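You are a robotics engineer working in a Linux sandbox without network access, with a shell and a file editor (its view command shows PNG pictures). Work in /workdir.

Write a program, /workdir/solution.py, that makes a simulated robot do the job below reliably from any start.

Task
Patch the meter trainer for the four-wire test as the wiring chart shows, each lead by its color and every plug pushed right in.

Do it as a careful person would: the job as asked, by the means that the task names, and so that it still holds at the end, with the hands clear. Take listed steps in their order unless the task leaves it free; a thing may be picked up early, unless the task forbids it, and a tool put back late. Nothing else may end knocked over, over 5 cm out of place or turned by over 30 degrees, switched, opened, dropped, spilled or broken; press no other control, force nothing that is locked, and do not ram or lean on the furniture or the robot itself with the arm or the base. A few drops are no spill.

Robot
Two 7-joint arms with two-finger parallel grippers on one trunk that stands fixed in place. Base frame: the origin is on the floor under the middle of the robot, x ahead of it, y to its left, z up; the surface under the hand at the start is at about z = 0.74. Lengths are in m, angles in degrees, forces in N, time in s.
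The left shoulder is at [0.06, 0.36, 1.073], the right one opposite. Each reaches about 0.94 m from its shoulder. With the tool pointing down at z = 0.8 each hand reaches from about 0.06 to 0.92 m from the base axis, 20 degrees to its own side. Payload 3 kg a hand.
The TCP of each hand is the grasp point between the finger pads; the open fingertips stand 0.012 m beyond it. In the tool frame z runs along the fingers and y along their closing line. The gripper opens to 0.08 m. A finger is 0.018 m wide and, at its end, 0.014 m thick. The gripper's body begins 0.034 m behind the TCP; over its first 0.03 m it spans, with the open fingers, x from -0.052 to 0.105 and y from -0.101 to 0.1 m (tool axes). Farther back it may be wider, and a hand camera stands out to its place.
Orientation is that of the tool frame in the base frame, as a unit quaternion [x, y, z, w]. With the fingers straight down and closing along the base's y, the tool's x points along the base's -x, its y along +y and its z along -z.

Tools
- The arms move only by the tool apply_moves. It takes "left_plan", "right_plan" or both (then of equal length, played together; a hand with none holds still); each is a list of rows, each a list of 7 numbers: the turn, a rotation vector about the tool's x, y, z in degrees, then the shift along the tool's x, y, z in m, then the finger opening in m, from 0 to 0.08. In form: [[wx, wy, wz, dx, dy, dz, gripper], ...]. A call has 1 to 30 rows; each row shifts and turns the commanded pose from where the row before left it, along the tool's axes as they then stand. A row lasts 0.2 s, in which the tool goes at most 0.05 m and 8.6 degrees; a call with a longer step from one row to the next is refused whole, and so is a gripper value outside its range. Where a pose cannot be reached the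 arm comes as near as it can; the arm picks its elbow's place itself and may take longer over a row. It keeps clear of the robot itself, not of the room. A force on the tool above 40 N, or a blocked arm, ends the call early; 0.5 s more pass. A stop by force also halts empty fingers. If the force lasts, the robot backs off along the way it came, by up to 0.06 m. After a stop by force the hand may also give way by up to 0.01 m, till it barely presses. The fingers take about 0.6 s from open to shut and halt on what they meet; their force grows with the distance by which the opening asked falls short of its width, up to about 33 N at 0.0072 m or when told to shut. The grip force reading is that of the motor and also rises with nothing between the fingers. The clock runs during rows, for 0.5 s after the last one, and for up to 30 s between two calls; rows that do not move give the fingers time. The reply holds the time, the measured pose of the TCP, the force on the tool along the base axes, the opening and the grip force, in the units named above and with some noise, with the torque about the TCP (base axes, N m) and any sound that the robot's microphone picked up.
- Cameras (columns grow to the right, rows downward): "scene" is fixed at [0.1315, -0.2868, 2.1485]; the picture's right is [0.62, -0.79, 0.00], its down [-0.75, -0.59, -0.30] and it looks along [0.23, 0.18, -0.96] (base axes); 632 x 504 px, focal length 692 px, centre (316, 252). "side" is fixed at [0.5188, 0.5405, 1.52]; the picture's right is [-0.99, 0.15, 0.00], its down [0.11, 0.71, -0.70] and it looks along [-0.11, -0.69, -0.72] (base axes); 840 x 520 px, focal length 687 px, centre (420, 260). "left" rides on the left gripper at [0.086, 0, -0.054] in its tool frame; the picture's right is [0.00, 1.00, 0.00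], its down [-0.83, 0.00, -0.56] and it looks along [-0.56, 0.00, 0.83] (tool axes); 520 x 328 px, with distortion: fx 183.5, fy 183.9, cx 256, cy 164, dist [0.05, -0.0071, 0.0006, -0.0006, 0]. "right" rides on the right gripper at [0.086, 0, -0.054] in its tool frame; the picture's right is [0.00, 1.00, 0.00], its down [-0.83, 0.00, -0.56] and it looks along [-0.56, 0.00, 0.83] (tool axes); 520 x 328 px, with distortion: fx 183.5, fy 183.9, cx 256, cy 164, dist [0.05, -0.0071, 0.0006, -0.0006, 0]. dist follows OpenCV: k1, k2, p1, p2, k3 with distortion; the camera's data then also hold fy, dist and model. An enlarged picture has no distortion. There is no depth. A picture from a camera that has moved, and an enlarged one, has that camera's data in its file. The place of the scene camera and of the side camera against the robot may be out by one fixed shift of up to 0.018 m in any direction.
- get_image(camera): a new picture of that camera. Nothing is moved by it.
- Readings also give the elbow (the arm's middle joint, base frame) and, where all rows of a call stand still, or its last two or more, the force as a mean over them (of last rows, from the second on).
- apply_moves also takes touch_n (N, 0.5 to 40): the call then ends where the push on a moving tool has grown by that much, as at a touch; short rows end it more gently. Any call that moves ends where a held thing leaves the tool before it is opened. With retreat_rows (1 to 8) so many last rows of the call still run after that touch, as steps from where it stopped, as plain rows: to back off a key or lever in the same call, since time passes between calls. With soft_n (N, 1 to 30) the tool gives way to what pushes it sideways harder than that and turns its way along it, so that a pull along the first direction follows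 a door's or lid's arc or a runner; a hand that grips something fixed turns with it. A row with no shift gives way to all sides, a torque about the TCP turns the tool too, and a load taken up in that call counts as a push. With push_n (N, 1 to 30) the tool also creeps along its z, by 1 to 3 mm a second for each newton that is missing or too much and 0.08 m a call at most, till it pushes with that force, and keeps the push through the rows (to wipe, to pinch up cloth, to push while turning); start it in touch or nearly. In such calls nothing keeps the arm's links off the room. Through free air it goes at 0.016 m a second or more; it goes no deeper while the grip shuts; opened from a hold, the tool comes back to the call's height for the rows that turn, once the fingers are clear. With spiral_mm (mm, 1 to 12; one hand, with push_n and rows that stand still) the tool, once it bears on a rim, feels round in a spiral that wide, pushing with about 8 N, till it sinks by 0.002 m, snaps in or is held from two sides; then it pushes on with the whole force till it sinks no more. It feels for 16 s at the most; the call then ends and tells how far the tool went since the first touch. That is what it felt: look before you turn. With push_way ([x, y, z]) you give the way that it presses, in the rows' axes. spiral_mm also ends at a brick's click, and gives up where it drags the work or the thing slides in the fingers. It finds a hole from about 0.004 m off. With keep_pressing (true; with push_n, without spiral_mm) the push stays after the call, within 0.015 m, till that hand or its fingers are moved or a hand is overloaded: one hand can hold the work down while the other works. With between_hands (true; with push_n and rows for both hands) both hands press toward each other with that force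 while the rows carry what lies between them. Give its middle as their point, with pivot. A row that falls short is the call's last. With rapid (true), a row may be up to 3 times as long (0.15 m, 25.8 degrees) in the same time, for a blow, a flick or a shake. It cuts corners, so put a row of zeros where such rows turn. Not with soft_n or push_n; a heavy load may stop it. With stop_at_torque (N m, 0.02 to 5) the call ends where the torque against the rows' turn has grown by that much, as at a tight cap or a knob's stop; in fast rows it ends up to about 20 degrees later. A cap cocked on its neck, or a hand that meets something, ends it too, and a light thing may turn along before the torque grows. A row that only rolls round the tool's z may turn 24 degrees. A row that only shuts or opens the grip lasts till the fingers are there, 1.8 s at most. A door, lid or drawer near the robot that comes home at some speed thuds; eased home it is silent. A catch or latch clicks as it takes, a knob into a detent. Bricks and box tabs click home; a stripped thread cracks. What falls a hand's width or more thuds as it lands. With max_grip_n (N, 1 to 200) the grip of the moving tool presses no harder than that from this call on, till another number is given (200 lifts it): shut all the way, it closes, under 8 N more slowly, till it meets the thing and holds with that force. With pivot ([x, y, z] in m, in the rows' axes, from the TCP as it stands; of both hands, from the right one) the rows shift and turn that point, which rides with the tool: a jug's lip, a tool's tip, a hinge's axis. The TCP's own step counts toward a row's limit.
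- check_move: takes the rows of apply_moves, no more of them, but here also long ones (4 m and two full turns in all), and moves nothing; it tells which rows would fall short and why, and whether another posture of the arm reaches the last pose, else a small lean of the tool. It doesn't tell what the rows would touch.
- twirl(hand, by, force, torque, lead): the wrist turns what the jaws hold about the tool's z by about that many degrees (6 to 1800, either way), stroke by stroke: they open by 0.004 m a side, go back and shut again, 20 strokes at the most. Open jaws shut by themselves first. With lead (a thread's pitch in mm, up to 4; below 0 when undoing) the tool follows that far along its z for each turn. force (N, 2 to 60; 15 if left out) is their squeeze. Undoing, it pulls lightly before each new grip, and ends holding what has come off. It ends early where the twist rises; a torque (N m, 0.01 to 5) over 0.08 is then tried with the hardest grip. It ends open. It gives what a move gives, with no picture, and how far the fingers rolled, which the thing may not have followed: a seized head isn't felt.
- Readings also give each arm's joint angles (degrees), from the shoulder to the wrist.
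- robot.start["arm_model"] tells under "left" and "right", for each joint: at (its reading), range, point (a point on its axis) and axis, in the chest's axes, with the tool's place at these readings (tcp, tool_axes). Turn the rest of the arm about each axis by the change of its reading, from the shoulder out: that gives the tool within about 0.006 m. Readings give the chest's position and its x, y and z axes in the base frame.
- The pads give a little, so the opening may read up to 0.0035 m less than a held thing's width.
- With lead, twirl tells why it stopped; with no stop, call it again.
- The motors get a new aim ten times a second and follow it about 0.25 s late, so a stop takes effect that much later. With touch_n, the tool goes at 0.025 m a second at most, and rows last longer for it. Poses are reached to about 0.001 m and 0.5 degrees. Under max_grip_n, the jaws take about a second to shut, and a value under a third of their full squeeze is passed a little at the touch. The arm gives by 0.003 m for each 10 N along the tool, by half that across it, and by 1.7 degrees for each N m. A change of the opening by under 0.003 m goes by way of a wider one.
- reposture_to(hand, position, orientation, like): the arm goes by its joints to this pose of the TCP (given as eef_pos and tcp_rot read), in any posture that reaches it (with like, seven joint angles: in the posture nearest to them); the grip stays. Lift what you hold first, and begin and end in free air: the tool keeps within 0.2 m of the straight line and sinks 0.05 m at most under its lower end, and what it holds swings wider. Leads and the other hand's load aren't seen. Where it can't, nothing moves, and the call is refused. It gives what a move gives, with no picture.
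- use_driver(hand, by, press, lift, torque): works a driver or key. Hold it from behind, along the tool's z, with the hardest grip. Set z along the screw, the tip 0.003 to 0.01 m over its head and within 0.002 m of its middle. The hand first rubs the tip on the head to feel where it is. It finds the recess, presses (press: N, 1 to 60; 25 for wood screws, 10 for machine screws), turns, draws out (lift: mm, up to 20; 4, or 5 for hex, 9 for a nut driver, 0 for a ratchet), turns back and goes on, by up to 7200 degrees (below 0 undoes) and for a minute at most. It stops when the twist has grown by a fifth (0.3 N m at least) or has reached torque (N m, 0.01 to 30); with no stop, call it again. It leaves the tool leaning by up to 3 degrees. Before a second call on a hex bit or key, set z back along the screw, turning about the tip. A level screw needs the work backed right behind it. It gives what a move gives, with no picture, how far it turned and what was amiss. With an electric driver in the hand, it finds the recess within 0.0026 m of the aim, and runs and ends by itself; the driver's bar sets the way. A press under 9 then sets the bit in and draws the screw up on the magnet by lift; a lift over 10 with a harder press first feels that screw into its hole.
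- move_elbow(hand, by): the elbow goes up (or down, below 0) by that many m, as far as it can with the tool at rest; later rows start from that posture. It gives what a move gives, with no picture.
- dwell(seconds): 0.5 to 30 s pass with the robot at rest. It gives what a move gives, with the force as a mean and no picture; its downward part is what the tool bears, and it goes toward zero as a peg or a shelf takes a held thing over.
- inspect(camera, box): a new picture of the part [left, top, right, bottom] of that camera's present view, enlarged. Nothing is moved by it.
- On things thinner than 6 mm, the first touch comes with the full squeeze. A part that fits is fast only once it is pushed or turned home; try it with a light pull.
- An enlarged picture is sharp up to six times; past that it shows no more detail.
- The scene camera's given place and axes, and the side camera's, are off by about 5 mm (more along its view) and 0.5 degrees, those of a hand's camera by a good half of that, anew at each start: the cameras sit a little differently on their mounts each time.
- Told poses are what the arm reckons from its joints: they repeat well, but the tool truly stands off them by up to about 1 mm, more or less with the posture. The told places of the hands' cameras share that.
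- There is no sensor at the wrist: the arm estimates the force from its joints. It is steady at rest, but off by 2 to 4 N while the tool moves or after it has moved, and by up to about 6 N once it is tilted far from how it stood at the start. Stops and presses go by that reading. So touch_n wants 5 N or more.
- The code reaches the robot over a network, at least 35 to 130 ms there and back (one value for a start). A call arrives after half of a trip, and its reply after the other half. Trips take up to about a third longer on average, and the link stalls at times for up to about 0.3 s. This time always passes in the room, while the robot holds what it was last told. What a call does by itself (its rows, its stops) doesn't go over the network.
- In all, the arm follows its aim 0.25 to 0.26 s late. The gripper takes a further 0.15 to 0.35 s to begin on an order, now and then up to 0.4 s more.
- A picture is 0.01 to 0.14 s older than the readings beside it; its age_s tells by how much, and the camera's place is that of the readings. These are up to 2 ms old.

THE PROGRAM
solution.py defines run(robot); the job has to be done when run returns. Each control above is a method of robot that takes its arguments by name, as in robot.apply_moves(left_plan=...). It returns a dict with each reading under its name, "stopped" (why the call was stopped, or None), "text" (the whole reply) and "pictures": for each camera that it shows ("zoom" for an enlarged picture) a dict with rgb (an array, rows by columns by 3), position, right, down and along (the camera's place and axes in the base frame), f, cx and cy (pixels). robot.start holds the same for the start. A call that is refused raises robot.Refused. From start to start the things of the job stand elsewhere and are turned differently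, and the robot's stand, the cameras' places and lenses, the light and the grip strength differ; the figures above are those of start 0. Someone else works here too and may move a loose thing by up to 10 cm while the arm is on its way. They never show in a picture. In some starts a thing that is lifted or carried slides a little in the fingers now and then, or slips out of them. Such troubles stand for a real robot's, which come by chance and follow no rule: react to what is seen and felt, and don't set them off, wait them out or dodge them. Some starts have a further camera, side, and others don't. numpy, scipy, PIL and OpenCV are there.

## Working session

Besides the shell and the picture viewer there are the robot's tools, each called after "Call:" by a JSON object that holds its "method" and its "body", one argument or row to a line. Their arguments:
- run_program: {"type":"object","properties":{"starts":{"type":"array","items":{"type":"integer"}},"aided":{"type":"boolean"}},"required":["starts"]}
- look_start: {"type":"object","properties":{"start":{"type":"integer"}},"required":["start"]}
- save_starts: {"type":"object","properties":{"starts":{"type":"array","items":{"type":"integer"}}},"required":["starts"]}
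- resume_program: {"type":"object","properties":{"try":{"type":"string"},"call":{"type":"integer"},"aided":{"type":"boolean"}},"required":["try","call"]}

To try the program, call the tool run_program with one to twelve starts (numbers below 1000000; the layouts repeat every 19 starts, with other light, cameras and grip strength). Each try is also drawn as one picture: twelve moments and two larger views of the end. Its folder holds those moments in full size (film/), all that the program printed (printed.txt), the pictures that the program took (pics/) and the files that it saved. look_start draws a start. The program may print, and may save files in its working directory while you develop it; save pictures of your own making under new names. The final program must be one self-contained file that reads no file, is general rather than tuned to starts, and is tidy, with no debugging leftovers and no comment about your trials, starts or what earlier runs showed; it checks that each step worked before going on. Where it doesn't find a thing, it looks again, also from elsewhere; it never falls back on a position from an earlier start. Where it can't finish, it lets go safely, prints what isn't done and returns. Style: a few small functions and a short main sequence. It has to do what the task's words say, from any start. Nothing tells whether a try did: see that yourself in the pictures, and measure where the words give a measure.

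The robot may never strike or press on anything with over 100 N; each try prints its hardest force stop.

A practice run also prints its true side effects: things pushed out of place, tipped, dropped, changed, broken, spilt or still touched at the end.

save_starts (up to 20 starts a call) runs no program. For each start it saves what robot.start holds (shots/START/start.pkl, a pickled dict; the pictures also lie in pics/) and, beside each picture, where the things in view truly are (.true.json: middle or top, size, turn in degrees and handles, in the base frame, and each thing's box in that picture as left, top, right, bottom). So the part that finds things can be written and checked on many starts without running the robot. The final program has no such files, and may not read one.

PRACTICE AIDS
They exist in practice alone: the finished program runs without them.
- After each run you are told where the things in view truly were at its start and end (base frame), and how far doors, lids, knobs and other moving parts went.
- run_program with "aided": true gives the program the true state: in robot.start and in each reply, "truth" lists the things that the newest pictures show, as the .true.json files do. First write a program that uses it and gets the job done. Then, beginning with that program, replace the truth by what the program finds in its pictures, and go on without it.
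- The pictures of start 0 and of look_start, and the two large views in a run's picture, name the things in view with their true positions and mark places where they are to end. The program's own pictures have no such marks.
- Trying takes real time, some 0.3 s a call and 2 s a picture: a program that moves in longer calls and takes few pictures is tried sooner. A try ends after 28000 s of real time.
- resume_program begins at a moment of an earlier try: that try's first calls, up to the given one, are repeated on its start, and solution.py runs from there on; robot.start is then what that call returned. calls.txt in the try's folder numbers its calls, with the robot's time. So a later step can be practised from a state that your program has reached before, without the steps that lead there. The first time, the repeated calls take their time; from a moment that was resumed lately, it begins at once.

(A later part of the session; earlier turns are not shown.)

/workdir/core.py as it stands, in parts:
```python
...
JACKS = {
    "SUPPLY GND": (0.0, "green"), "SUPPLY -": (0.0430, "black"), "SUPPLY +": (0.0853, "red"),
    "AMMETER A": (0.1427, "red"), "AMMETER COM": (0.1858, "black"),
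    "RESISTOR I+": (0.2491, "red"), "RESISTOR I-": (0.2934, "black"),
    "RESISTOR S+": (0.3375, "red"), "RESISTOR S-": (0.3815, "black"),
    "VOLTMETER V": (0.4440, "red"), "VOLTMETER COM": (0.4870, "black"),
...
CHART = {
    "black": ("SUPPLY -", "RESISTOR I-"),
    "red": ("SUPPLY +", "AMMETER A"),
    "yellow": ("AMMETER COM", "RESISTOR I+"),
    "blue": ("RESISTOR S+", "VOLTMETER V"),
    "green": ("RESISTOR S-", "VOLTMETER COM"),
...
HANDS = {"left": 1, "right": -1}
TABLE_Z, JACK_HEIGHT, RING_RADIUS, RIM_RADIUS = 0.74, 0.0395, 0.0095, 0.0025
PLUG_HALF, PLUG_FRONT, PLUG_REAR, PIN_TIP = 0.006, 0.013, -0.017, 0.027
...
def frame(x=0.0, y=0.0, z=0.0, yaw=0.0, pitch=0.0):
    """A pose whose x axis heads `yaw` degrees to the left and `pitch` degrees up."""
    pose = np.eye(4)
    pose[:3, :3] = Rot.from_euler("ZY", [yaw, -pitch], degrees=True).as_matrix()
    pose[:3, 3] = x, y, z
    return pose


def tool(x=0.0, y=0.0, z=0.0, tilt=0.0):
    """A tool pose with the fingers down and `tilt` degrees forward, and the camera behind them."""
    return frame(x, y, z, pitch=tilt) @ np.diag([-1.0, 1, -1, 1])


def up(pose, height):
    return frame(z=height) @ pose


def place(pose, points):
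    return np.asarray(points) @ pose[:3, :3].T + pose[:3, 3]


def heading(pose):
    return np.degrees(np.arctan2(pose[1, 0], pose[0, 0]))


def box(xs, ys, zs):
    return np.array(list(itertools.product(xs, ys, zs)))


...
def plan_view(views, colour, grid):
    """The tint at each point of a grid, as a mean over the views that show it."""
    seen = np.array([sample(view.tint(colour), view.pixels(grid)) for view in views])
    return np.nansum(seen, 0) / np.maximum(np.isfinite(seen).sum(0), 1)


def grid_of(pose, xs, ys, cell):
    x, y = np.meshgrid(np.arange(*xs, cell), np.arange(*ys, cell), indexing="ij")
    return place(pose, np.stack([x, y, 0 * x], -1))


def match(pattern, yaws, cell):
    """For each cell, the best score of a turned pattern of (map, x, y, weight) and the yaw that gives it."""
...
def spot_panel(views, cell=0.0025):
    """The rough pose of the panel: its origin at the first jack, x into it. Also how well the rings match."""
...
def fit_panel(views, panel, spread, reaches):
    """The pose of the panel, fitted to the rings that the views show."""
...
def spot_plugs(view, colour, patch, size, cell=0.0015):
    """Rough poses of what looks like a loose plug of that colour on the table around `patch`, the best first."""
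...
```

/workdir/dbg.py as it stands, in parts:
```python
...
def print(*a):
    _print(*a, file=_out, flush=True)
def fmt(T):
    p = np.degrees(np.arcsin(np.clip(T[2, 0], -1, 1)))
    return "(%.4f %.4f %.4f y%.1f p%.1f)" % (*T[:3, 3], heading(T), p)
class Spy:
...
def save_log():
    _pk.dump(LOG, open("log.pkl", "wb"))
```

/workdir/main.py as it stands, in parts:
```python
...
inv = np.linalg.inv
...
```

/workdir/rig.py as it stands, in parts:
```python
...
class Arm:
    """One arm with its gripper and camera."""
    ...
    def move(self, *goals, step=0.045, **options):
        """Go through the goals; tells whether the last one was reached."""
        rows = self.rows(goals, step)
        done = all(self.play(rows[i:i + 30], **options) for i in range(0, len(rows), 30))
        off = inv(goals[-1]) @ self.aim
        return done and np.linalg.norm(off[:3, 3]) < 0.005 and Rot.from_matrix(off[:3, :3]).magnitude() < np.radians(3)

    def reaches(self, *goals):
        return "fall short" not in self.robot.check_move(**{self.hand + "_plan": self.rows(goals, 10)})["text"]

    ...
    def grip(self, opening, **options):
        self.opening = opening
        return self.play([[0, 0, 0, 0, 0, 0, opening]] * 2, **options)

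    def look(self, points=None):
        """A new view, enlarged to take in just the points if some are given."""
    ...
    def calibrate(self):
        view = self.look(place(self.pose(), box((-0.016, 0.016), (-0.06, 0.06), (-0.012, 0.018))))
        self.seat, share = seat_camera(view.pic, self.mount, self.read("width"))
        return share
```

```bash
cd /workdir; cat rig.py; cat main.py; cat dbg.py; cat pr.sh; cat show.py
```

```text
# ---------------------------------------------------------------- the arms

class Arm:
    """One arm with its gripper and camera."""

    def __init__(self, robot, hand):
        self.robot, self.hand, self.side = robot, hand, HANDS[hand]
        self.reading = robot.start
        self.aim, self.opening = self.pose(), 0.08
        self.mount = inv(View(robot.start["pictures"][hand]).told) @ self.aim
        self.seat = np.zeros(6)

    def read(self, name):
        return self.reading[f"{self.hand}_{name}"]

    def pose(self):
        pose = frame(*self.read("eef_pos"))
        pose[:3, :3] = Rot.from_quat(self.read("tcp_rot")).as_matrix()
        return pose

    def rows(self, goals, step):
        """Rows that lead in straight lines through the goals."""
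        rows, start = [], self.aim
        for goal in goals:
            turn = Rot.from_matrix(start[:3, :3].T @ goal[:3, :3]).as_rotvec(degrees=True)
            shift = start[:3, :3].T @ (goal[:3, 3] - start[:3, 3])
            count = int(max(np.linalg.norm(shift) / step, np.linalg.norm(turn) / (175 * step))) + 1
            for i in range(count):
                along = Rot.from_rotvec(-turn * i / count, degrees=True).apply(shift / count)
                rows.append([*map(float, turn / count), *map(float, along), self.opening])
            start = goal
        return rows

    def play(self, rows, **options):
        self.reading = self.robot.apply_moves(**{self.hand + "_plan": rows}, **options)
        self.aim = self.pose()
        return not self.reading["stopped"]

    def move(self, *goals, step=0.045, **options):
        """Go through the goals; tells whether the last one was reached."""
        rows = self.rows(goals, step)
        done = all(self.play(rows[i:i + 30], **options) for i in range(0, len(rows), 30))
        off = inv(goals[-1]) @ self.aim
        return done and np.linalg.norm(off[:3, 3]) < 0.005 and Rot.from_matrix(off[:3, :3]).magnitude() < np.radians(3)

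    def reaches(self, *goals):
        return "fall short" not in self.robot.check_move(**{self.hand + "_plan": self.rows(goals, 10)})["text"]

    def straighten(self):
        """Bring the elbow back on top, high over the table."""
        goal = tool(0.45, 0.3 * self.side, 1.0)
        self.move(up(self.aim, max(0, 0.95 - self.aim[2, 3])), goal)
        try:
            self.reading = self.robot.reposture_to(hand=self.hand, position=goal[:3, 3].tolist(), orientation=[0, 1, 0, 0],
                                                   like=self.robot.start[self.hand + "_joint angles"])
        except self.robot.Refused:
            return
        self.aim = self.pose()

    def grip(self, opening, **options):
        self.opening = opening
        return self.play([[0, 0, 0, 0, 0, 0, opening]] * 2, **options)

    def look(self, points=None):
        """A new view, enlarged to take in just the points if some are given."""
        if points is None:
            return View(self.robot.get_image(camera=self.hand)["pictures"][self.hand], self.seat)
        view = View(self.robot.start["pictures"][self.hand])
        view.told = self.pose() @ inv(self.mount)
        size = view.rgb.shape[1::-1]
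        pixels = view.reseat(self.seat).pixels(points)
        low = np.clip(pixels.min(0), 0, np.subtract(size, 40))
        high = np.clip(pixels.max(0), low + 40, size)
        reply = self.robot.inspect(camera=self.hand, box=[int(v) for v in (*low, *high)])
        return View(reply["pictures"]["zoom"], self.seat)

    def calibrate(self):
        view = self.look(place(self.pose(), box((-0.016, 0.016), (-0.06, 0.06), (-0.012, 0.018))))
        self.seat, share = seat_camera(view.pic, self.mount, self.read("width"))
        return share


# ---------------------------------------------------------------- the job

GRIP = tool(-0.007, 0, 0.0133, TILT)
ORDER = ["red", "blue", "green", "black", "yellow"]
inv = np.linalg.inv


def jack_of(panel, name):
    return panel @ frame(y=-JACKS[name][0])


def table_of(panel):
    return panel @ frame(z=PLUG_HALF - JACK_HEIGHT)


def park(arm):
    if arm.aim[1, 3] * arm.side < 0.5:
        arm.move(up(arm.aim, max(0, 0.92 - arm.aim[2, 3])), tool(0.45, 0.55 * arm.side, 1.0), step=0.049)


def arms_for(arms, *poses):
    """The arms, the one that suits these poses best first."""
    def stretch(arm):
        far = max(np.hypot(pose[0, 3] - 0.06, pose[1, 3] - 0.36 * arm.side) for pose in poses)
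        return max(far, 0.7) + 0.05 * (arm.aim[1, 3] * arm.side > 0.5) + 0.1 * far
    return sorted(arms, key=stretch)


def call_up(arms, arm):
    for other in arms:
        if other is not arm:
            park(other)
    return arm


def survey(arms, panel, colour, y):
    """Look down on the table at y along the panel; the arm that looked, and the loose plugs it saw."""
    spot = table_of(panel) @ frame(-0.125, y)
    arm = call_up(arms, arms_for(arms, spot)[0])
    arm.opening = 0.026
    arm.move(spot @ tool(0, 0, 0.17, -10), step=0.049)
    found = spot_plugs(arm.look(), colour, spot, ((-0.2, 0.115), (-0.3, 0.3)))
    print("survey", colour, round(y, 3), [(round(float(s), 2), fmt(p)) for s, p in found])  # DBG
    return arm, [plug for score, plug in found if score > 0.8]


def measure(arm, colour, rough):
    view = arm.look(place(rough, box((-0.05, 0.04), (-0.045, 0.045), (0,))))
    fits = [fit_plug(view, colour, plug @ frame(shift), [.005, .005, .001, 10, 4], (8, 5, 3, 3))
            for _, plug in spot_plugs(view, colour, rough, ((-0.05, 0.05),) * 2, 0.001) for shift in (0, 0.003)
            if np.linalg.norm(plug[:3, 3] - rough[:3, 3]) < 0.02]
    plug, share = max(fits, key=lambda fit: fit[1], default=(None, 0))
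    plug is None or print("plug", colour, fmt(plug), round(share, 2), arm.robot.true_plug(colour, plug[:3, 3]))  # DBG
    return plug if share > 0.35 else None


def carry_path(panel, plug, jack, height):
    start = inv(panel) @ plug
    x = min(start[0, 3], -0.11)
    z = height - JACK_HEIGHT
    return [up(plug, 0.04), panel @ frame(x, start[1, 3], z), jack @ frame(x, 0, z), jack @ frame(-0.06, 0, 0.02),
            jack @ frame(-PIN_TIP - 0.02, 0, -0.016)]


def pick(arm, grasp):
    if not arm.move(up(grasp, 0.09), up(grasp, 0.012)):
        return False
    arm.move(grasp, step=0.004, touch_n=6)
    if arm.pose()[2, 3] < grasp[2, 3] + 0.002:
        arm.grip(0.0)
        if 0.009 < arm.read("width") < 0.0128:
            return True
    arm.grip(0.026)
    return False


def insert(arm, colour, jack):
    view = arm.look(place(jack, box((0,), (-0.04, 0.04), (-0.05, 0.02))))
    tcp = view.told @ arm.mount
    held, share = fit_plug(view, colour, tcp @ inv(GRIP), [.001, .0005, .001, 1, 2], (10, 5, 3), [BODY])
    seen, score = spot_jack(view, jack)
    print("held", fmt(inv(tcp @ inv(GRIP)) @ held), round(share, 2), "prior", fmt(tcp @ inv(GRIP)), arm.robot.true_plug(colour, held[:3, 3]), "jack", fmt(seen), round(float(score), 2))  # DBG
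    if score > 0.6:
        jack = seen
    if share < 0.4:
        held = tcp @ inv(GRIP)
    hold = inv(held) @ tcp
    arm.move(jack @ frame(-PIN_TIP - 0.005) @ hold, step=0.02)
    arm.move(jack @ frame(-PLUG_FRONT + 0.008) @ hold, step=0.004, touch_n=22)
    print("depth", round(1000 * ((inv(jack) @ arm.pose() @ inv(hold))[0, 3] + PIN_TIP), 1))  # DBG
    if "snap" not in arm.reading["text"]:
        arm.play([[0] * 7] * 2, push_n=25, spiral_mm=6, push_way=hold[0, :3].tolist())
        print("depth", round(1000 * ((inv(jack) @ arm.pose() @ inv(hold))[0, 3] + PIN_TIP), 1))  # DBG
    arm.grip(0.022)
    arm.move(arm.aim @ frame(z=-0.04), jack @ tool(-0.06, 0, 0.10, 10))
    arm.look(place(jack, box((-0.05, 0), (-0.05, 0.05), (-0.01, 0.02))))
    true = arm.robot.true_plug(colour, jack[:3, 3])  # DBG
    print("true", true)  # DBG
    return np.linalg.norm(true[0] - place(jack, (-0.013, 0, 0))) < 0.01


def patch(arms, panel, colour, names, y):
    arm, plugs = survey(arms, panel, colour, y)
    if not plugs:
        return y
    plugs = plugs[:len(names)]
    plug, name = min(itertools.product(plugs, names), key=lambda c: abs((inv(jack_of(panel, c[1])) @ c[0])[1, 3]))
    jack = jack_of(panel, name)
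    if abs((inv(panel) @ plug)[1, 3] - y) > 0.12:
        return (inv(panel) @ plug)[1, 3]
    plug = measure(arm, colour, plug)
    if plug is None:
        return y
    local = inv(panel) @ plug
    limit = np.degrees(np.arcsin(np.clip((-local[0, 3] - 0.005) / 0.1, 0, 0.9)))
    yaw = np.clip(heading(local), -limit, limit)
    plug = table_of(panel) @ frame(*local[:2, 3], 0, yaw)
    height = 0.14
    if len(names) == 1:
        other = jack_of(panel, next(n for n in CHART[colour] if n != name))
        far = max(np.linalg.norm((other - p)[:2, 3]) for p in (plug, jack @ frame(-0.11)))
        height = JACK_HEIGHT + np.sqrt(np.clip(0.3 ** 2 - far ** 2, 0.05 ** 2, 0.18 ** 2))
    path = [p @ GRIP for p in carry_path(panel, plug, jack, height)]
    whole = [up(plug @ GRIP, 0.09), plug @ GRIP, *path, jack @ frame(-PLUG_FRONT) @ GRIP]
    for arm in arms_for(arms, plug, jack):
        call_up(arms, arm)
        if arm.reaches(*whole):
            break
        arm.straighten()
        if arm.reaches(*whole):
            break
    else:
        return y
    arm.opening = 0.026 + 0.04 * abs(np.sin(np.radians(yaw - heading(local))))
    if pick(arm, plug @ GRIP) and arm.move(path[0], step=0.015) and arm.move(*path[1:], step=0.035):
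        if insert(arm, colour, jack):
            names.remove(name)
    else:
        arm.move(up(arm.aim, max(0, 0.87 - arm.aim[2, 3])))
    return y


def run(robot):
    robot = Spy(robot)  # DBG
    arms = [Arm(robot, hand) for hand in HANDS]
    views = []
    for arm in arms:
        arm.move(tool(0.43, 0.22 * arm.side, 0.97, 20))
        arm.calibrate()
        views.append(arm.look())
    panel, score = spot_panel(views)
    panel, share = fit_panel(views, panel, [.01, .01, .005, 2], (3, 2))
    print("panel", fmt(panel))  # DBG
    guess = {"yellow": 0.02, "black": 0.15, "green": 0.26, "red": 0.37, "blue": 0.5}
    try:
        for colour in ORDER:
            names, y = list(CHART[colour]), -guess[colour]
            for attempt in range(5):
                if names:
                    print("-----", colour, names)  # DBG
                    y = patch(arms, panel, colour, names, y)
        for arm in arms:
            park(arm)
    finally:
        save_log()


# ---- debugging aids (not part of the final program)
import pickle as _pk, time as _time
LOG = []
_out = open('dbg.txt', 'w') if __name__ != 'solution' and __name__ != '__main__' else None
_print = print
def print(*a):
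    _print(*a, file=_out, flush=True)
def fmt(T):
    p = np.degrees(np.arcsin(np.clip(T[2, 0], -1, 1)))
    return "(%.4f %.4f %.4f y%.1f p%.1f)" % (*T[:3, 3], heading(T), p)
class Spy:
    def __init__(self, robot):
        self._r = robot; self.start = robot.start; self.Refused = robot.Refused; self.truth = []; self.n = 0
    def __getattr__(self, name):
        f = getattr(self._r, name)
        def call(**k):
            r = f(**k); self.n += 1
            if r.get("truth"):
                t = r["truth"]; self.truth = t["things"] if isinstance(t, dict) else t
            if name in ("get_image", "inspect"):
                LOG.append((self.n, k, next(iter(r["pictures"].values())), r.get("truth")))
            elif name == "check_move":
                "fall short" in r["text"] and print("   #%d check: %s" % (self.n, r["text"][:300].replace("\n", " | ")))
            else:
                h = k.get("hand") or ("left" if "left_plan" in k else "right")
                extra = [l for l in r["text"].split("\n") if not l.startswith(("left", "right", "chest", "time"))]
                opts = {a: b for a, b in k.items() if "plan" not in a and a != "push_way"}
                print("   #%d t%.0f %s %s %s F%s w%s J%s %s %s" % (self.n, r["time"], name[:5], h[0], r[h + "_eef_pos"], r[h + "_contact_force"], r[h + "_width"],
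                      np.round(r[h + "_joint angles"]).astype(int).tolist(), opts or "", " | ".join(extra)[:260]))
            return r
        return call
    def true_plug(self, colour, near):
        T = [t for t in self.truth if t["name"] == colour + " banana plug"]
        if not T: return None
        t = min(T, key=lambda t: np.linalg.norm(np.array(t["centre"]) - near))
        return t["centre"], (t["yaw"] + 270) % 360 - 180, t["tilt"]
def save_log():
    _pk.dump(LOG, open("log.pkl", "wb"))
#!/bin/bash
# pr.sh run [width] [from] [to]: compact print
d=/workdir/runs/$1
sed 's/stops so far: [0-9]*, the hardest at [0-9]* N//; s/stopped in row \([0-9]*\).*changed by as much.*/TOUCH\1/; s/; the commanded pose.*//; s/ apply / /; s/ p-\?0.0)/)/g' $d/dbg.txt | ( [ -n "$J" ] && cat || sed 's/ J\[[^]]*\]//' ) | awk -v a="${3:-0}" -v b="${4:-99999}" '{ if (match($0,/#[0-9]+/)) n=substr($0,RSTART+1,RLENGTH-1)+0; if (n>=a && n<=b) print }' | cut -c1-${2:-170}
import pickle,cv2,numpy as np,sys
# show.py out cols scale run:n,n,n run:n...
out,cols,sc=sys.argv[1],int(sys.argv[2]),float(sys.argv[3]); ims=[]
for a in sys.argv[4:]:
    run,ns=a.split(':'); L=pickle.load(open(f'/workdir/runs/{run}/log.pkl','rb'))
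    for n in map(int,ns.split(',')):
        m,k,p,t=min(L,key=lambda e:(abs(e[0]-n),e[0]))
        im=np.ascontiguousarray(p['rgb'][::-1,::-1,::-1]); im=cv2.copyMakeBorder(im,0,max(0,330-im.shape[0]),0,max(0,522-im.shape[1]),0)[:330,:522].copy()
        im=cv2.resize(im,None,fx=sc,fy=sc,interpolation=cv2.INTER_AREA if sc<1 else cv2.INTER_CUBIC)
        cv2.putText(im,f"{run.split('start')[1]}#{m}",(3,14),0,0.5,(0,255,255),1); ims.append(im)
while len(ims)%cols: ims.append(ims[0]*0)
cv2.imwrite(out,np.vstack([np.hstack(ims[k:k+cols]) for k in range(0,len(ims),cols)]))
```

```bash
cd /workdir; ls runs; ls runs/013_start1 runs/013_start1/*/ | head -50; grep RESULT runs/014*/dbg.txt; ls shots; ls shots/0; cat tmp/lay.py; nproc; free -g
```

```text
002_start0
003_start0
004_start0
005_start0
006_start0
007_start0
007_start1
007_start2
007_start3
007_start4
007_start5
007_start6
007_start7
007_start8
007_start9
008_start0
009_start0
010_start0
011_start0
012_start1
012_start16
012_start9
013_start1
013_start16
013_start9
014_start13
014_start3
runs/013_start1:
calls.txt
film
film.png
log.pkl
pics
printed.txt
solution.py

runs/013_start1/film/:
00_0s.png
01_20s.png
02_31s.png
03_51s.png
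04_63s.png
05_82s.png
06_95s.png
07_117s.png
08_133s.png
09_159s.png
10_181s.png
11_212s.png

runs/013_start1/pics/:
000_left.json
000_left.png
000_right.json
000_right.png
000_scene.json
000_scene.png
000_side.json
000_side.png
002_zoom.json
002_zoom.png
003_left.json
003_left.png
005_zoom.json
005_zoom.png
006_right.json
006_right.png
010_right.json
010_right.png
011_zoom.json
011_zoom.png
020_zoom.json
020_zoom.png
026_zoom.json
026_zoom.png
028_right.json
028_right.png
runs/014_start13/dbg.txt:RESULT blue (30, -0.005, 0, -0.05, 0, 0, 'push') [-0.008  0.     0.   ] (4.0, 90) (6.0, 90)
runs/014_start13/dbg.txt:RESULT blue (0, -0.005, 0, -0.05, 0, 0, 'push') [-0.003 -0.001  0.   ] (4.0, 90) (4.0, 90)
runs/014_start13/dbg.txt:RESULT red (30, -0.005, 0.008, -0.02, 0.025, 0, 'push') [-0.004  0.003  0.   ] (13.0, 90) (14.0, 90)
runs/014_start13/dbg.txt:RESULT red (0, -0.005, 0.008, -0.02, 0.025, 0, 'push') [-0.004  0.006  0.   ] (13.0, 90) (14.0, 90)
runs/014_start13/dbg.txt:RESULT green (30, -0.005, 0, -0.04, 0, 30, 'push') [-0.035  0.001  0.   ] (0.0, 90) (17.0, 90)
runs/014_start13/dbg.txt:RESULT green (0, -0.005, 0, -0.04, 0, -30, 'push') [-0.029 -0.008  0.   ] (0.0, 90) (-7.0, 90)
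runs/014_start13/dbg.txt:RESULT black (30, -0.005, 0, -0.03, 0.02, 0, 'pos') [-0.009  0.007  0.   ] (4.0, 90) (9.0, 90)
runs/014_start13/dbg.txt:RESULT black (0, -0.005, 0, -0.03, 0.02, 0, 'pos') [-0.004  0.005  0.   ] (4.0, 90) (7.0, 90)
runs/014_start3/dbg.txt:RESULT blue (30, -0.005, 0, -0.05, 0, 0, 'push') [-0.007 -0.002  0.   ] (6.0, 90) (7.0, 90)
runs/014_start3/dbg.txt:RESULT blue (0, -0.005, 0, -0.05, 0, 0, 'push') [-0.005  0.     0.   ] (6.0, 90) (7.0, 90)
runs/014_start3/dbg.txt:RESULT red (30, -0.005, 0.008, -0.02, 0.025, 0, 'push') [-0.004  0.004  0.   ] (6.0, 90) (8.0, 90)
runs/014_start3/dbg.txt:RESULT red (0, -0.005, 0.008, -0.02, 0.025, 0, 'push') [-0.004  0.004  0.   ] (6.0, 90) (5.0, 90)
runs/014_start3/dbg.txt:RESULT green (30, -0.005, 0, -0.04, 0, 30, 'push') [-0.01   0.001  0.   ] (3.0, 90) (6.0, 90)
runs/014_start3/dbg.txt:RESULT green (0, -0.005, 0, -0.04, 0, -30, 'push') [-0.025 -0.006  0.   ] (6.0, 90) (-5.0, 90)
runs/014_start3/dbg.txt:RESULT black (30, -0.005, 0, -0.03, 0.02, 0, 'pos') [-0.008  0.008  0.   ] (16.0, 90) (19.0, 90)
runs/014_start3/dbg.txt:RESULT black (0, -0.005, 0, -0.03, 0.02, 0, 'pos') [-0.006  0.009  0.   ] (17.0, 90) (17.0, 90)
0
1
10
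11
12
13
14
15
16
17
18
2
3
4
5
6
7
8
9
pics
start.pkl
import json,glob,numpy as np,pickle,sys,itertools
sys.path.insert(0,'/workdir')
from core import *
LAY={}
for n in range(19):
    T={}
    for f in glob.glob(f'/workdir/shots/{n}/pics/*.true.json'):
        for t in json.load(open(f))['things']: T[(t['name'],tuple(t['centre']))]=t
    S=pickle.load(open(f'/workdir/shots/{n}/start.pkl','rb'))
    p,sc=spot_panel([View(S['pictures'][k]) for k in S['pictures'] if k in('left','right','side')])
    x=0.565+0.05*round((p[0,3]-0.565)/0.05); y=0.122+0.05*round((p[1,3]-0.122)/0.05)
    P={c:sorted([(y-t['centre'][1],x-t['centre'][0],(t['yaw']+270)%360-180) for t in T.values() if t['name']==c+' banana plug']) for c in CHART}
    LAY[n]=(x,y,P)
    print(n,'%.3f %.3f (%.3f %.3f y%.0f %.2f)'%(x,y,p[0,3],p[1,3],heading(p),sc),' | '.join(c[:2]+' '+' '.join('%2.0f/%2.0f'%(100*a,100*b) for a,b,_ in P[c]) for c in 'yellow black green red blue'.split()))
pickle.dump(LAY,open('/workdir/tmp/lay.pkl','wb'))
def harm(c,P,plug):
    js=[JACKS[n][0] for n in CHART[c]]; ps=[p[0] for p in P[c]]; s,d,_=plug
    h=0
    if min(js+ps)-0.0<s<max(js+ps)+0.0: h+=abs(np.mean(js)-np.mean(ps))/0.15
    if min(js)-0.03<s<max(js)+0.03: h+=1
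    if min(abs(s-j) for j in js)<0.035 and d<0.10: h+=2
    return h
tot={}
for n,(x,y,P) in LAY.items():
    cost={o:sum(harm(c,P,p) for i,c in enumerate(o) for k in o[i+1:] for p in P[k]) for o in itertools.permutations(CHART)}
    b=min(cost,key=cost.get); print(n,b,round(cost[b],1),round(cost[('green','black','yellow','red','blue')],1),round(cost[('red','blue','green','black','yellow')],1))
    for o in cost: tot[o]=tot.get(o,0)+cost[o]/19
for o in sorted(tot,key=tot.get)[:6]: print(o,round(tot[o],2))
2
               total        used        free      shared  buff/cache   available
Mem:               3           0           3           0           0           3
Swap:              0           0           0
```

View /workdir/start0/pics/000_side.png

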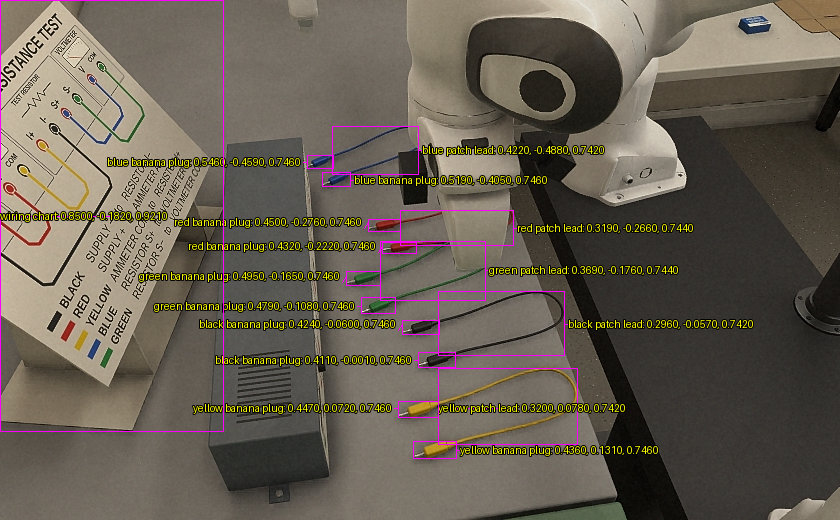

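View /workdir/runs/013_start1/film.png

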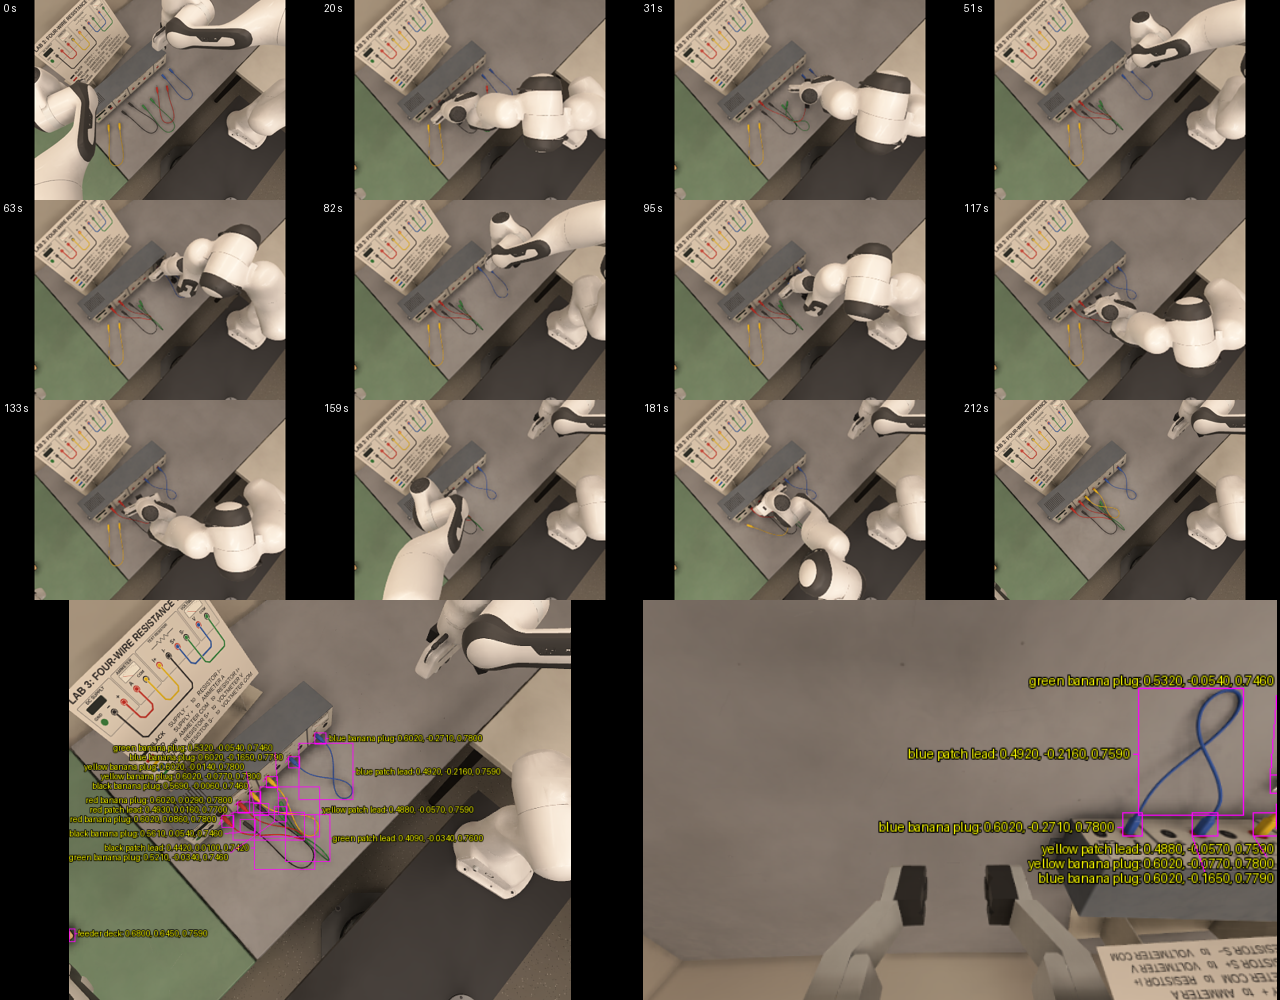

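```bash
cd /workdir; python3 tmp/lay.py | head -19; python3 - <<'E'
import pickle
L=pickle.load(open('runs/013_start1/log.pkl','rb'))
print([(n,k.get('camera')[0],'z' if 'box' in k else 'f') for n,k,p,t in L])
t=L[-1][3]; print(t if not isinstance(t,dict) else t.keys())
E
```

```text
0 0.565 0.122 (0.568 0.122 y0 0.37) ye -1/13  5/12 | bl 12/15 18/14 | gr 23/ 9 29/ 7 | re 34/13 40/11 | bl 53/ 5 58/ 2
1 0.615 0.172 (0.623 0.170 y-1 0.24) ye  1/ 6  5/ 9 | bl 12/ 5 18/ 5 | gr 22/11 28/11 | re 35/ 9 40/12 | bl 44/ 5 50/ 6
2 0.665 0.122 (0.668 0.125 y0 0.59) ye -5/13  0/10 | bl 12/ 6 18/ 6 | gr 22/10 28/10 | re 34/ 9 39/ 7 | bl 48/ 8 53/12
3 0.665 0.172 (0.670 0.172 y0 0.47) ye -2/15  4/14 | bl 11/11 17/ 9 | gr 22/10 28/ 9 | re 32/11 38/10 | bl 44/16 50/15
4 0.715 0.172 (0.720 0.175 y0 0.47) ye -0/ 5  5/ 8 | bl 12/ 5 18/ 5 | gr 21/ 5 27/ 5 | re 31/ 9 37/ 8 | bl 44/ 5 50/ 8
5 0.665 0.122 (0.665 0.125 y0 0.24) ye -4/16  2/13 | bl  9/13 15/10 | gr 21/ 5 27/ 5 | re 32/15 37/13 | bl 52/ 6 58/ 9
6 0.315 0.072 (0.330 0.090 y12 0.22) ye -17/-18 -11/-18 | bl  1/-13  7/-15 | gr 15/-16 21/-15 | re 26/-15 32/-16 | bl 39/-18 45/-18
7 0.765 0.272 (0.765 0.270 y0 0.49) ye -6/ 8  0/ 8 | bl  9/ 7 15/ 8 | gr 25/ 7 31/ 9 | re 36/11 42/ 9 | bl 46/16 51/13
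8 0.665 0.272 (0.665 0.272 y0 0.34) ye -1/12  4/15 | bl 13/13 19/13 | gr 22/ 8 28/10 | re 26/17 33/16 | bl 43/14 49/11
9 0.715 0.272 (0.713 0.270 y0 0.63) ye  7/ 5 12/ 8 | bl 19/ 6 25/ 6 | gr 22/ 7 28/ 7 | re 33/11 39/13 | bl 46/ 5 52/ 5
10 0.715 0.122 (0.715 0.125 y0 0.48) ye -2/ 6  4/ 9 | bl  9/12 15/ 9 | gr 20/12 25/ 9 | re 37/ 8 43/ 6 | bl 51/ 7 56/ 4
11 0.715 0.272 (0.718 0.275 y0 0.35) ye -2/13  4/11 | bl 13/14 20/16 | gr 17/ 8 23/ 6 | re 34/ 7 39/ 4 | bl 48/15 53/12
12 0.565 0.172 (0.563 0.167 y0 0.24) ye -6/11  0/12 | bl 11/14 16/13 | gr 23/ 6 28/ 8 | re 36/11 42/13 | bl 46/10 52/12
13 0.615 0.122 (0.615 0.117 y0 0.48) ye -6/ 6 -0/ 7 | bl  8/ 8 14/ 8 | gr 20/12 26/12 | re 31/11 37/ 9 | bl 44/ 9 50/ 8
14 0.765 0.222 (0.765 0.222 y0 0.43) ye -1/10  5/10 | bl 12/12 18/14 | gr 19/ 7 25/ 5 | re 31/16 36/14 | bl 45/ 7 51/ 6
15 0.665 0.222 (0.670 0.227 y0 0.38) ye -5/ 8  1/10 | bl 10/11 15/14 | gr 21/12 27/11 | re 31/10 37/ 9 | bl 45/17 51/18
16 0.665 0.172 (0.665 0.177 y0 0.57) ye -2/ 9  4/ 7 | bl 10/13 16/15 | gr 16/ 7 22/ 8 | re 35/13 41/11 | bl 50/ 5 55/ 4
17 0.615 0.222 (0.625 0.217 y0 0.25) ye -1/15  5/16 | bl  8/ 5 13/ 8 | gr 22/ 9 27/13 | re 32/13 38/11 | bl 43/ 6 49/ 5
18 0.715 0.272 (0.715 0.272 y0 0.58) ye -5/ 8  1/11 | bl  7/11 12/ 9 | gr 23/ 7 29/ 8 | re 33/ 8 37/ 9 | bl 41/ 5 48/ 6
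[(2, 'l', 'z'), (3, 'l', 'f'), (5, 'r', 'z'), (6, 'r', 'f'), (9, 'r', 'f'), (10, 'r', 'z'), (17, 'r', 'z'), (22, 'r', 'z'), (24, 'r', 'f'), (25, 'r', 'z'), (32, 'r', 'z'), (38, 'r', 'z'), (40, 'r', 'f'), (41, 'r', 'z'), (48, 'r', 'z'), (53, 'r', 'z'), (55, 'r', 'f'), (56, 'r', 'z'), (63, 'r', 'f'), (64, 'r', 'z'), (69, 'r', 'f'), (70, 'r', 'z'), (77, 'r', 'z'), (83, 'r', 'z'), (85, 'r', 'f'), (86, 'r', 'z'), (93, 'r', 'f'), (94, 'r', 'z'), (101, 'r', 'f'), (102, 'r', 'z'), (109, 'r', 'f'), (110, 'r', 'z'), (117, 'r', 'f'), (118, 'r', 'z'), (125, 'r', 'f'), (128, 'l', 'f'), (130, 'l', 'f'), (132, 'l', 'f'), (134, 'l', 'f'), (136, 'l', 'f'), (137, 'l', 'z'), (144, 'l', 'z'), (150, 'l', 'z'), (152, 'l', 'f'), (153, 'l', 'z'), (160, 'l', 'z'), (166, 'l', 'z')]
[{'name': 'black patch lead', 'centre': [0.442, 0.01, 0.742], 'corners': [[0.364, 0.026, 0.742], [0.37, -0.02, 0.742], [0.544, -0.009, 0.746], [0.536, 0.05, 0.746]], 'top_z': 0.746}, {'name': 'black banana plug', 'centre': [0.561, 0.054, 0.746], 'size': [0.012, 0.012, 0.054], 'yaw': -82.0, 'tilt': 90, 'foot_top_z': [0.74, 0.752]}, {'name': 'black banana plug', 'centre': [0.569, -0.006, 0.746], 'size': [0.012, 0.012, 0.054], 'yaw': -82.0, 'tilt': 90, 'foot_top_z': [0.74, 0.752]}, {'name': 'red patch lead', 'centre': [0.493, 0.016, 0.77], 'corners': [[0.418, -0.024, 0.773], [0.424, -0.033, 0.756], [0.577, 0.029, 0.78], [0.577, 0.086, 0.78]], 'top_z': 0.792}, {'name': 'red banana plug', 'centre': [0.602, 0.029, 0.78], 'size': [0.012, 0.012, 0.054], 'yaw': -90.0, 'tilt': 90, 'foot_top_z': [0.774, 0.786]}, {'name': 'red banana plug', 'centre': [0.602, 0.086, 0.78], 'size': [0.012, 0.012, 0.054], 'yaw': -90.0, 'tilt': 90, 'foot_top_z': [0.774, 0.786]}, {'name': 'yellow patch lead', 'centre': [0.488, -0.057, 0.759], 'corners':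 [[0.412, -0.051, 0.744], [0.417, -0.086, 0.742], [0.577, -0.077, 0.779], [0.577, -0.014, 0.779]], 'top_z': 0.779}, {'name': 'yellow banana plug', 'centre': [0.602, -0.077, 0.78], 'size': [0.012, 0.012, 0.054], 'yaw': -90.0, 'tilt': 91, 'foot_top_z': [0.773, 0.786]}, {'name': 'yellow banana plug', 'centre': [0.602, -0.014, 0.78], 'size': [0.012, 0.012, 0.054], 'yaw': -90.0, 'tilt': 91, 'foot_top_z': [0.773, 0.786]}, {'name': 'blue patch lead', 'centre': [0.492, -0.216, 0.759], 'corners': [[0.423, -0.196, 0.742], [0.422, -0.231, 0.744], [0.577, -0.271, 0.779], [0.577, -0.165, 0.779]], 'top_z': 0.779}, {'name': 'blue banana plug', 'centre': [0.602, -0.271, 0.78], 'size': [0.012, 0.012, 0.054], 'yaw': -90.0, 'tilt': 91, 'foot_top_z': [0.773, 0.786]}, {'name': 'blue banana plug', 'centre': [0.602, -0.165, 0.779], 'size': [0.012, 0.012, 0.054], 'yaw': -90.0, 'tilt': 91, 'foot_top_z': [0.773, 0.786]}, {'name': 'green patch lead', 'centre': [0.409, -0.034, 0.76], 'corners': [[0.326, -0.035, 0.774], [0.509, -0.046, 0.746], [0.496, -0.031, 0.746], [0.326, -0.035, 0.774]], 'top_z': 0.804}, {'name': 'green banana plug', 'centre': [0.521, -0.034, 0.746], 'size': [0.012, 0.012, 0.054], 'yaw': 174.0, 'tilt': 90, 'foot_top_z': [0.74, 0.752]}, {'name': 'green banana plug', 'centre': [0.532, -0.054, 0.746], 'size': [0.012, 0.012, 0.054], 'yaw': 166.0, 'tilt': 90, 'foot_top_z': [0.74, 0.752]}, {'name': 'wiring chart', 'centre': [0.905, -0.049, 0.921], 'size': [0.42, 0.193, 0.361], 'yaw': -79.0, 'tilt': 0, 'foot_top_z': [0.74, 1.101]}]
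```

```bash
cd /workdir; python3 show.py tmp/a.png 3 0.95 013_start1:9,24,40,63,93,125 013_start16:9,24,63
```

```text
(no output)
```

View /workdir/tmp/a.png

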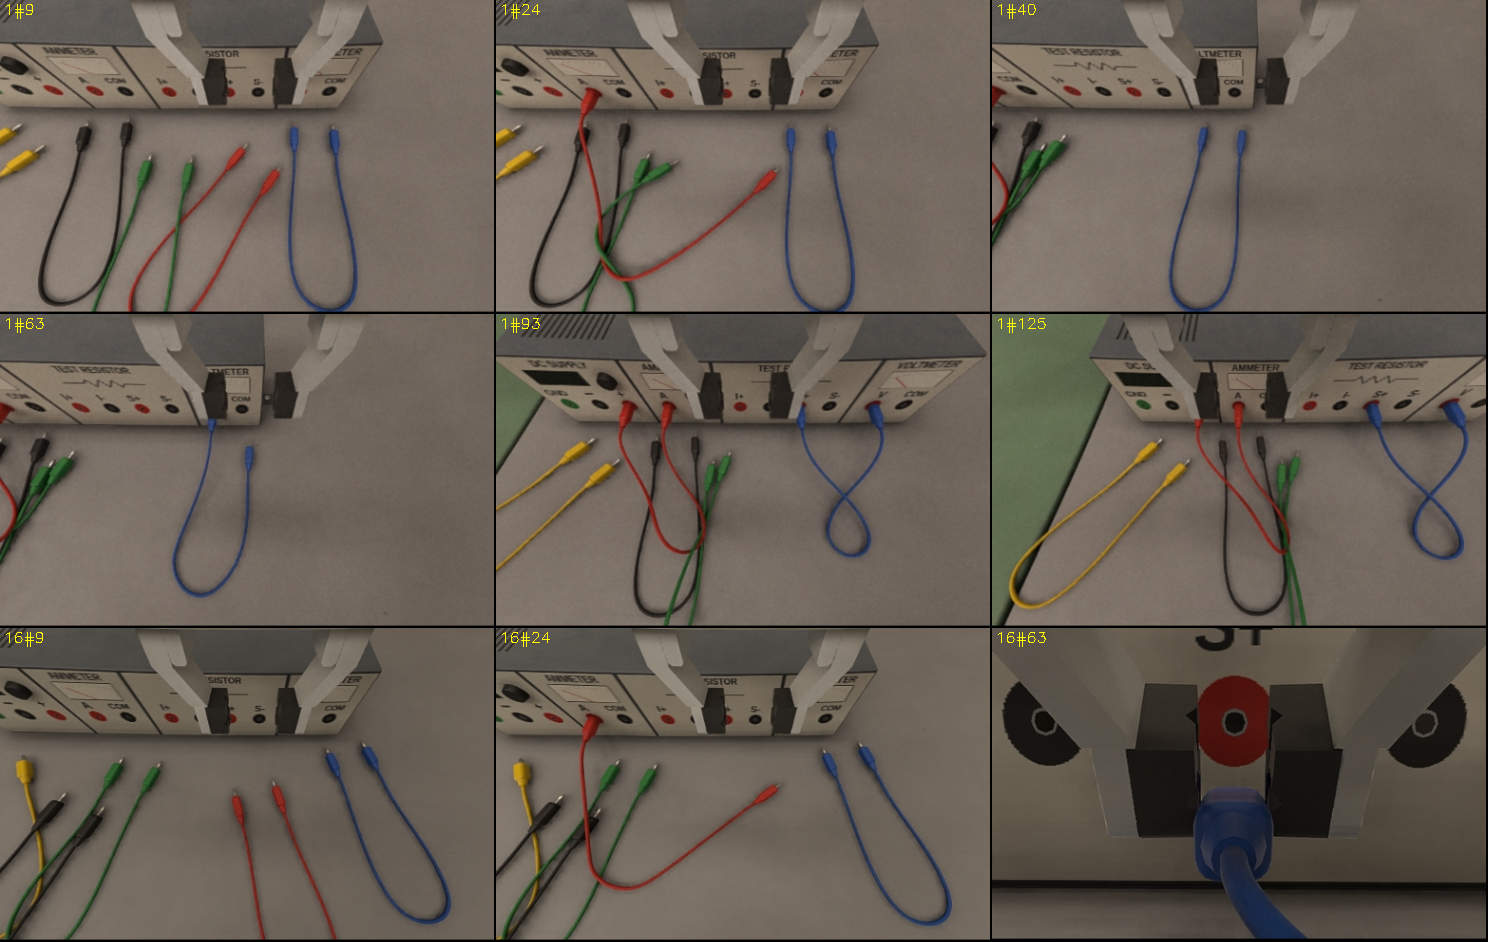

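```bash
cd /workdir; cp main.py tmp/main_v2.py; python3 - <<'E'
import pickle
L=pickle.load(open('runs/013_start1/log.pkl','rb'))
for n,k,p,t in L[:12]: print(n,k,p['rgb'].shape,round(p['f']))
E
cat > tmp/t_apex.py <<'E'


def jack_of(panel, name):
    return panel @ frame(y=-JACKS[name][0])

def table_of(panel):
    return panel @ frame(z=PLUG_HALF - JACK_HEIGHT)

def park(arm):
    if arm.aim[1, 3] * arm.side < 0.5:
        arm.move(up(arm.aim, max(0, 0.92 - arm.aim[2, 3])), tool(0.45, 0.55 * arm.side, 1.0), step=0.049)

def survey(arm, table):
    arm.move(table @ tool(-0.17, -0.3, 0.3, -22), step=0.049)
    arm.look()
    return [arm.look(place(table, box((-0.38, 0.02), ys, (0,)))) for ys in ((0.14, -0.34), (-0.3, -0.8))]

def plugs_in(views, colour, table):
    found = sorted((c for v in views for c in spot_plugs(v, colour, table, ((-0.36, 0.02), (-0.8, 0.16)))), key=lambda c: -c[0])
    out = []
    for s, p in found:
        if all(np.linalg.norm(p[:3, 3] - q[:3, 3]) > 0.015 for q in out) and (inv(table) @ p)[0, 3] < -0.015:
            out.append(p)
    return out[:2]

def spot_bend(views, colour, middle, cell=0.0015):
    grid = grid_of(middle @ frame(z=-0.004), (-0.28, 0.28), (-0.28, 0.28), cell)
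    plans = {c: plan_view(views, c, grid) for c in CHART}
    own = plans[colour]
    other = np.max([plans[c] for c in CHART if c != colour], 0)
    line = [(own, x, 0, 1 / 7) for x in np.linspace(-0.009, 0.009, 7)]
    flanks = [(own, x, y, -1 / 6) for x in (-0.006, 0, 0.006) for y in (-0.006, 0.006)]
    room = [(other, x, y, -1 / 6) for x in (-0.009, 0, 0.009) for y in np.linspace(-0.015, 0.015, 9)]
    score, yaws = match(line + flanks + room, range(0, 180, 10), cell)
    far = np.linalg.norm(grid - middle[:3, 3], axis=2)
    best = np.unravel_index(np.where((score > 0.55) & (far < 0.25), far + 0.02 * score, 0).argmax(), far.shape)
    print("bend", round(float(score[best]), 2), round(far[best], 3), yaws[best])
    return frame(*grid[best], heading(middle) + yaws[best])

def run(robot):
    robot = Spy(robot)
    arms = [Arm(robot, hand) for hand in HANDS]
    views = []
    for arm in arms:
        arm.move(tool(0.43, 0.22 * arm.side, 0.97, 20))
        arm.calibrate()
        views.append(arm.look())
    panel, score = spot_panel(views)
    panel, share = fit_panel(views, panel, [.01, .01, 1e-5, 2], (3, 2))
    print("panel", fmt(panel))
    table = table_of(panel)
    try:
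        park(arms[0])
        arm = arms[1]
        views = survey(arm, table)
        plugs = plugs_in(views, "green", table)
        middle = frame(*np.mean([p[:3, 3] for p in plugs], 0))
        bend = spot_bend(views, "green", middle)
        way = middle[:3, 3] - bend[:3, 3]
        lead = frame(*bend[:3, 3], np.degrees(np.arctan2(way[1], way[0])))
        length = np.linalg.norm(way)
        goal = table @ frame(-0.09 - length, -0.66, -0.004)
        for turn in (0, -180):
            grasp = inv(lead) @ bend @ frame(yaw=turn) @ tool(z=0.0105)
            path = [lead @ frame(length * (1 - np.cos(a)), 0, length * np.sin(a)) @ grasp for a in (0.3, 0.7, 1.1)]
            path += [lead @ frame(0.8 * length, 0, 0.28) @ grasp, goal @ frame(length + 0.02, 0, 0.28) @ grasp]
            path += [goal @ frame(length * (1 - np.cos(a)) + 0.03, 0, length * np.sin(a)) @ grasp for a in (1.4, 1.1, 0.7, 0.3, 0.1)]
            path += [goal @ up(grasp, 0.004)]
            if arm.reaches(up(lead @ grasp, 0.08), lead @ grasp, *path):
                break
        arm.opening = 0.022
        arm.move(up(lead @ grasp, 0.08), up(lead @ grasp, 0.012))
        arm.move(lead @ grasp, step=0.004, touch_n=6)
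        arm.grip(0.0)
        arm.look()
        arm.move(*path[:4], step=0.03)
        robot.get_image(camera="scene")
        arm.look()
        arm.move(*path[4:6], step=0.035)
        arm.look()
        arm.move(*path[6:], step=0.025)
        arm.grip(0.022)
        arm.move(up(arm.aim, 0.1))
        views = survey(arm, table)
    finally:
        save_log()
E
cat core.py rig.py dbg.py tmp/t_apex.py > solution.py; python3 -c "import solution"
```

```text
2 {'camera': 'left', 'box': [104, 196, 407, 288]} (327, 520, 3) 324
3 {'camera': 'left'} (328, 520, 3) 184
5 {'camera': 'right', 'box': [104, 199, 409, 292]} (327, 520, 3) 323
6 {'camera': 'right'} (328, 520, 3) 184
9 {'camera': 'right'} (328, 520, 3) 184
10 {'camera': 'right', 'box': [226, 111, 318, 196]} (327, 520, 3) 711
17 {'camera': 'right', 'box': [197, 185, 312, 284]} (327, 520, 3) 623
22 {'camera': 'right', 'box': [196, 130, 314, 187]} (327, 520, 3) 813
24 {'camera': 'right'} (328, 520, 3) 184
25 {'camera': 'right', 'box': [187, 82, 283, 177]} (327, 520, 3) 639
32 {'camera': 'right', 'box': [198, 183, 314, 281]} (327, 520, 3) 628
38 {'camera': 'right', 'box': [195, 132, 314, 190]} (327, 520, 3) 806
```

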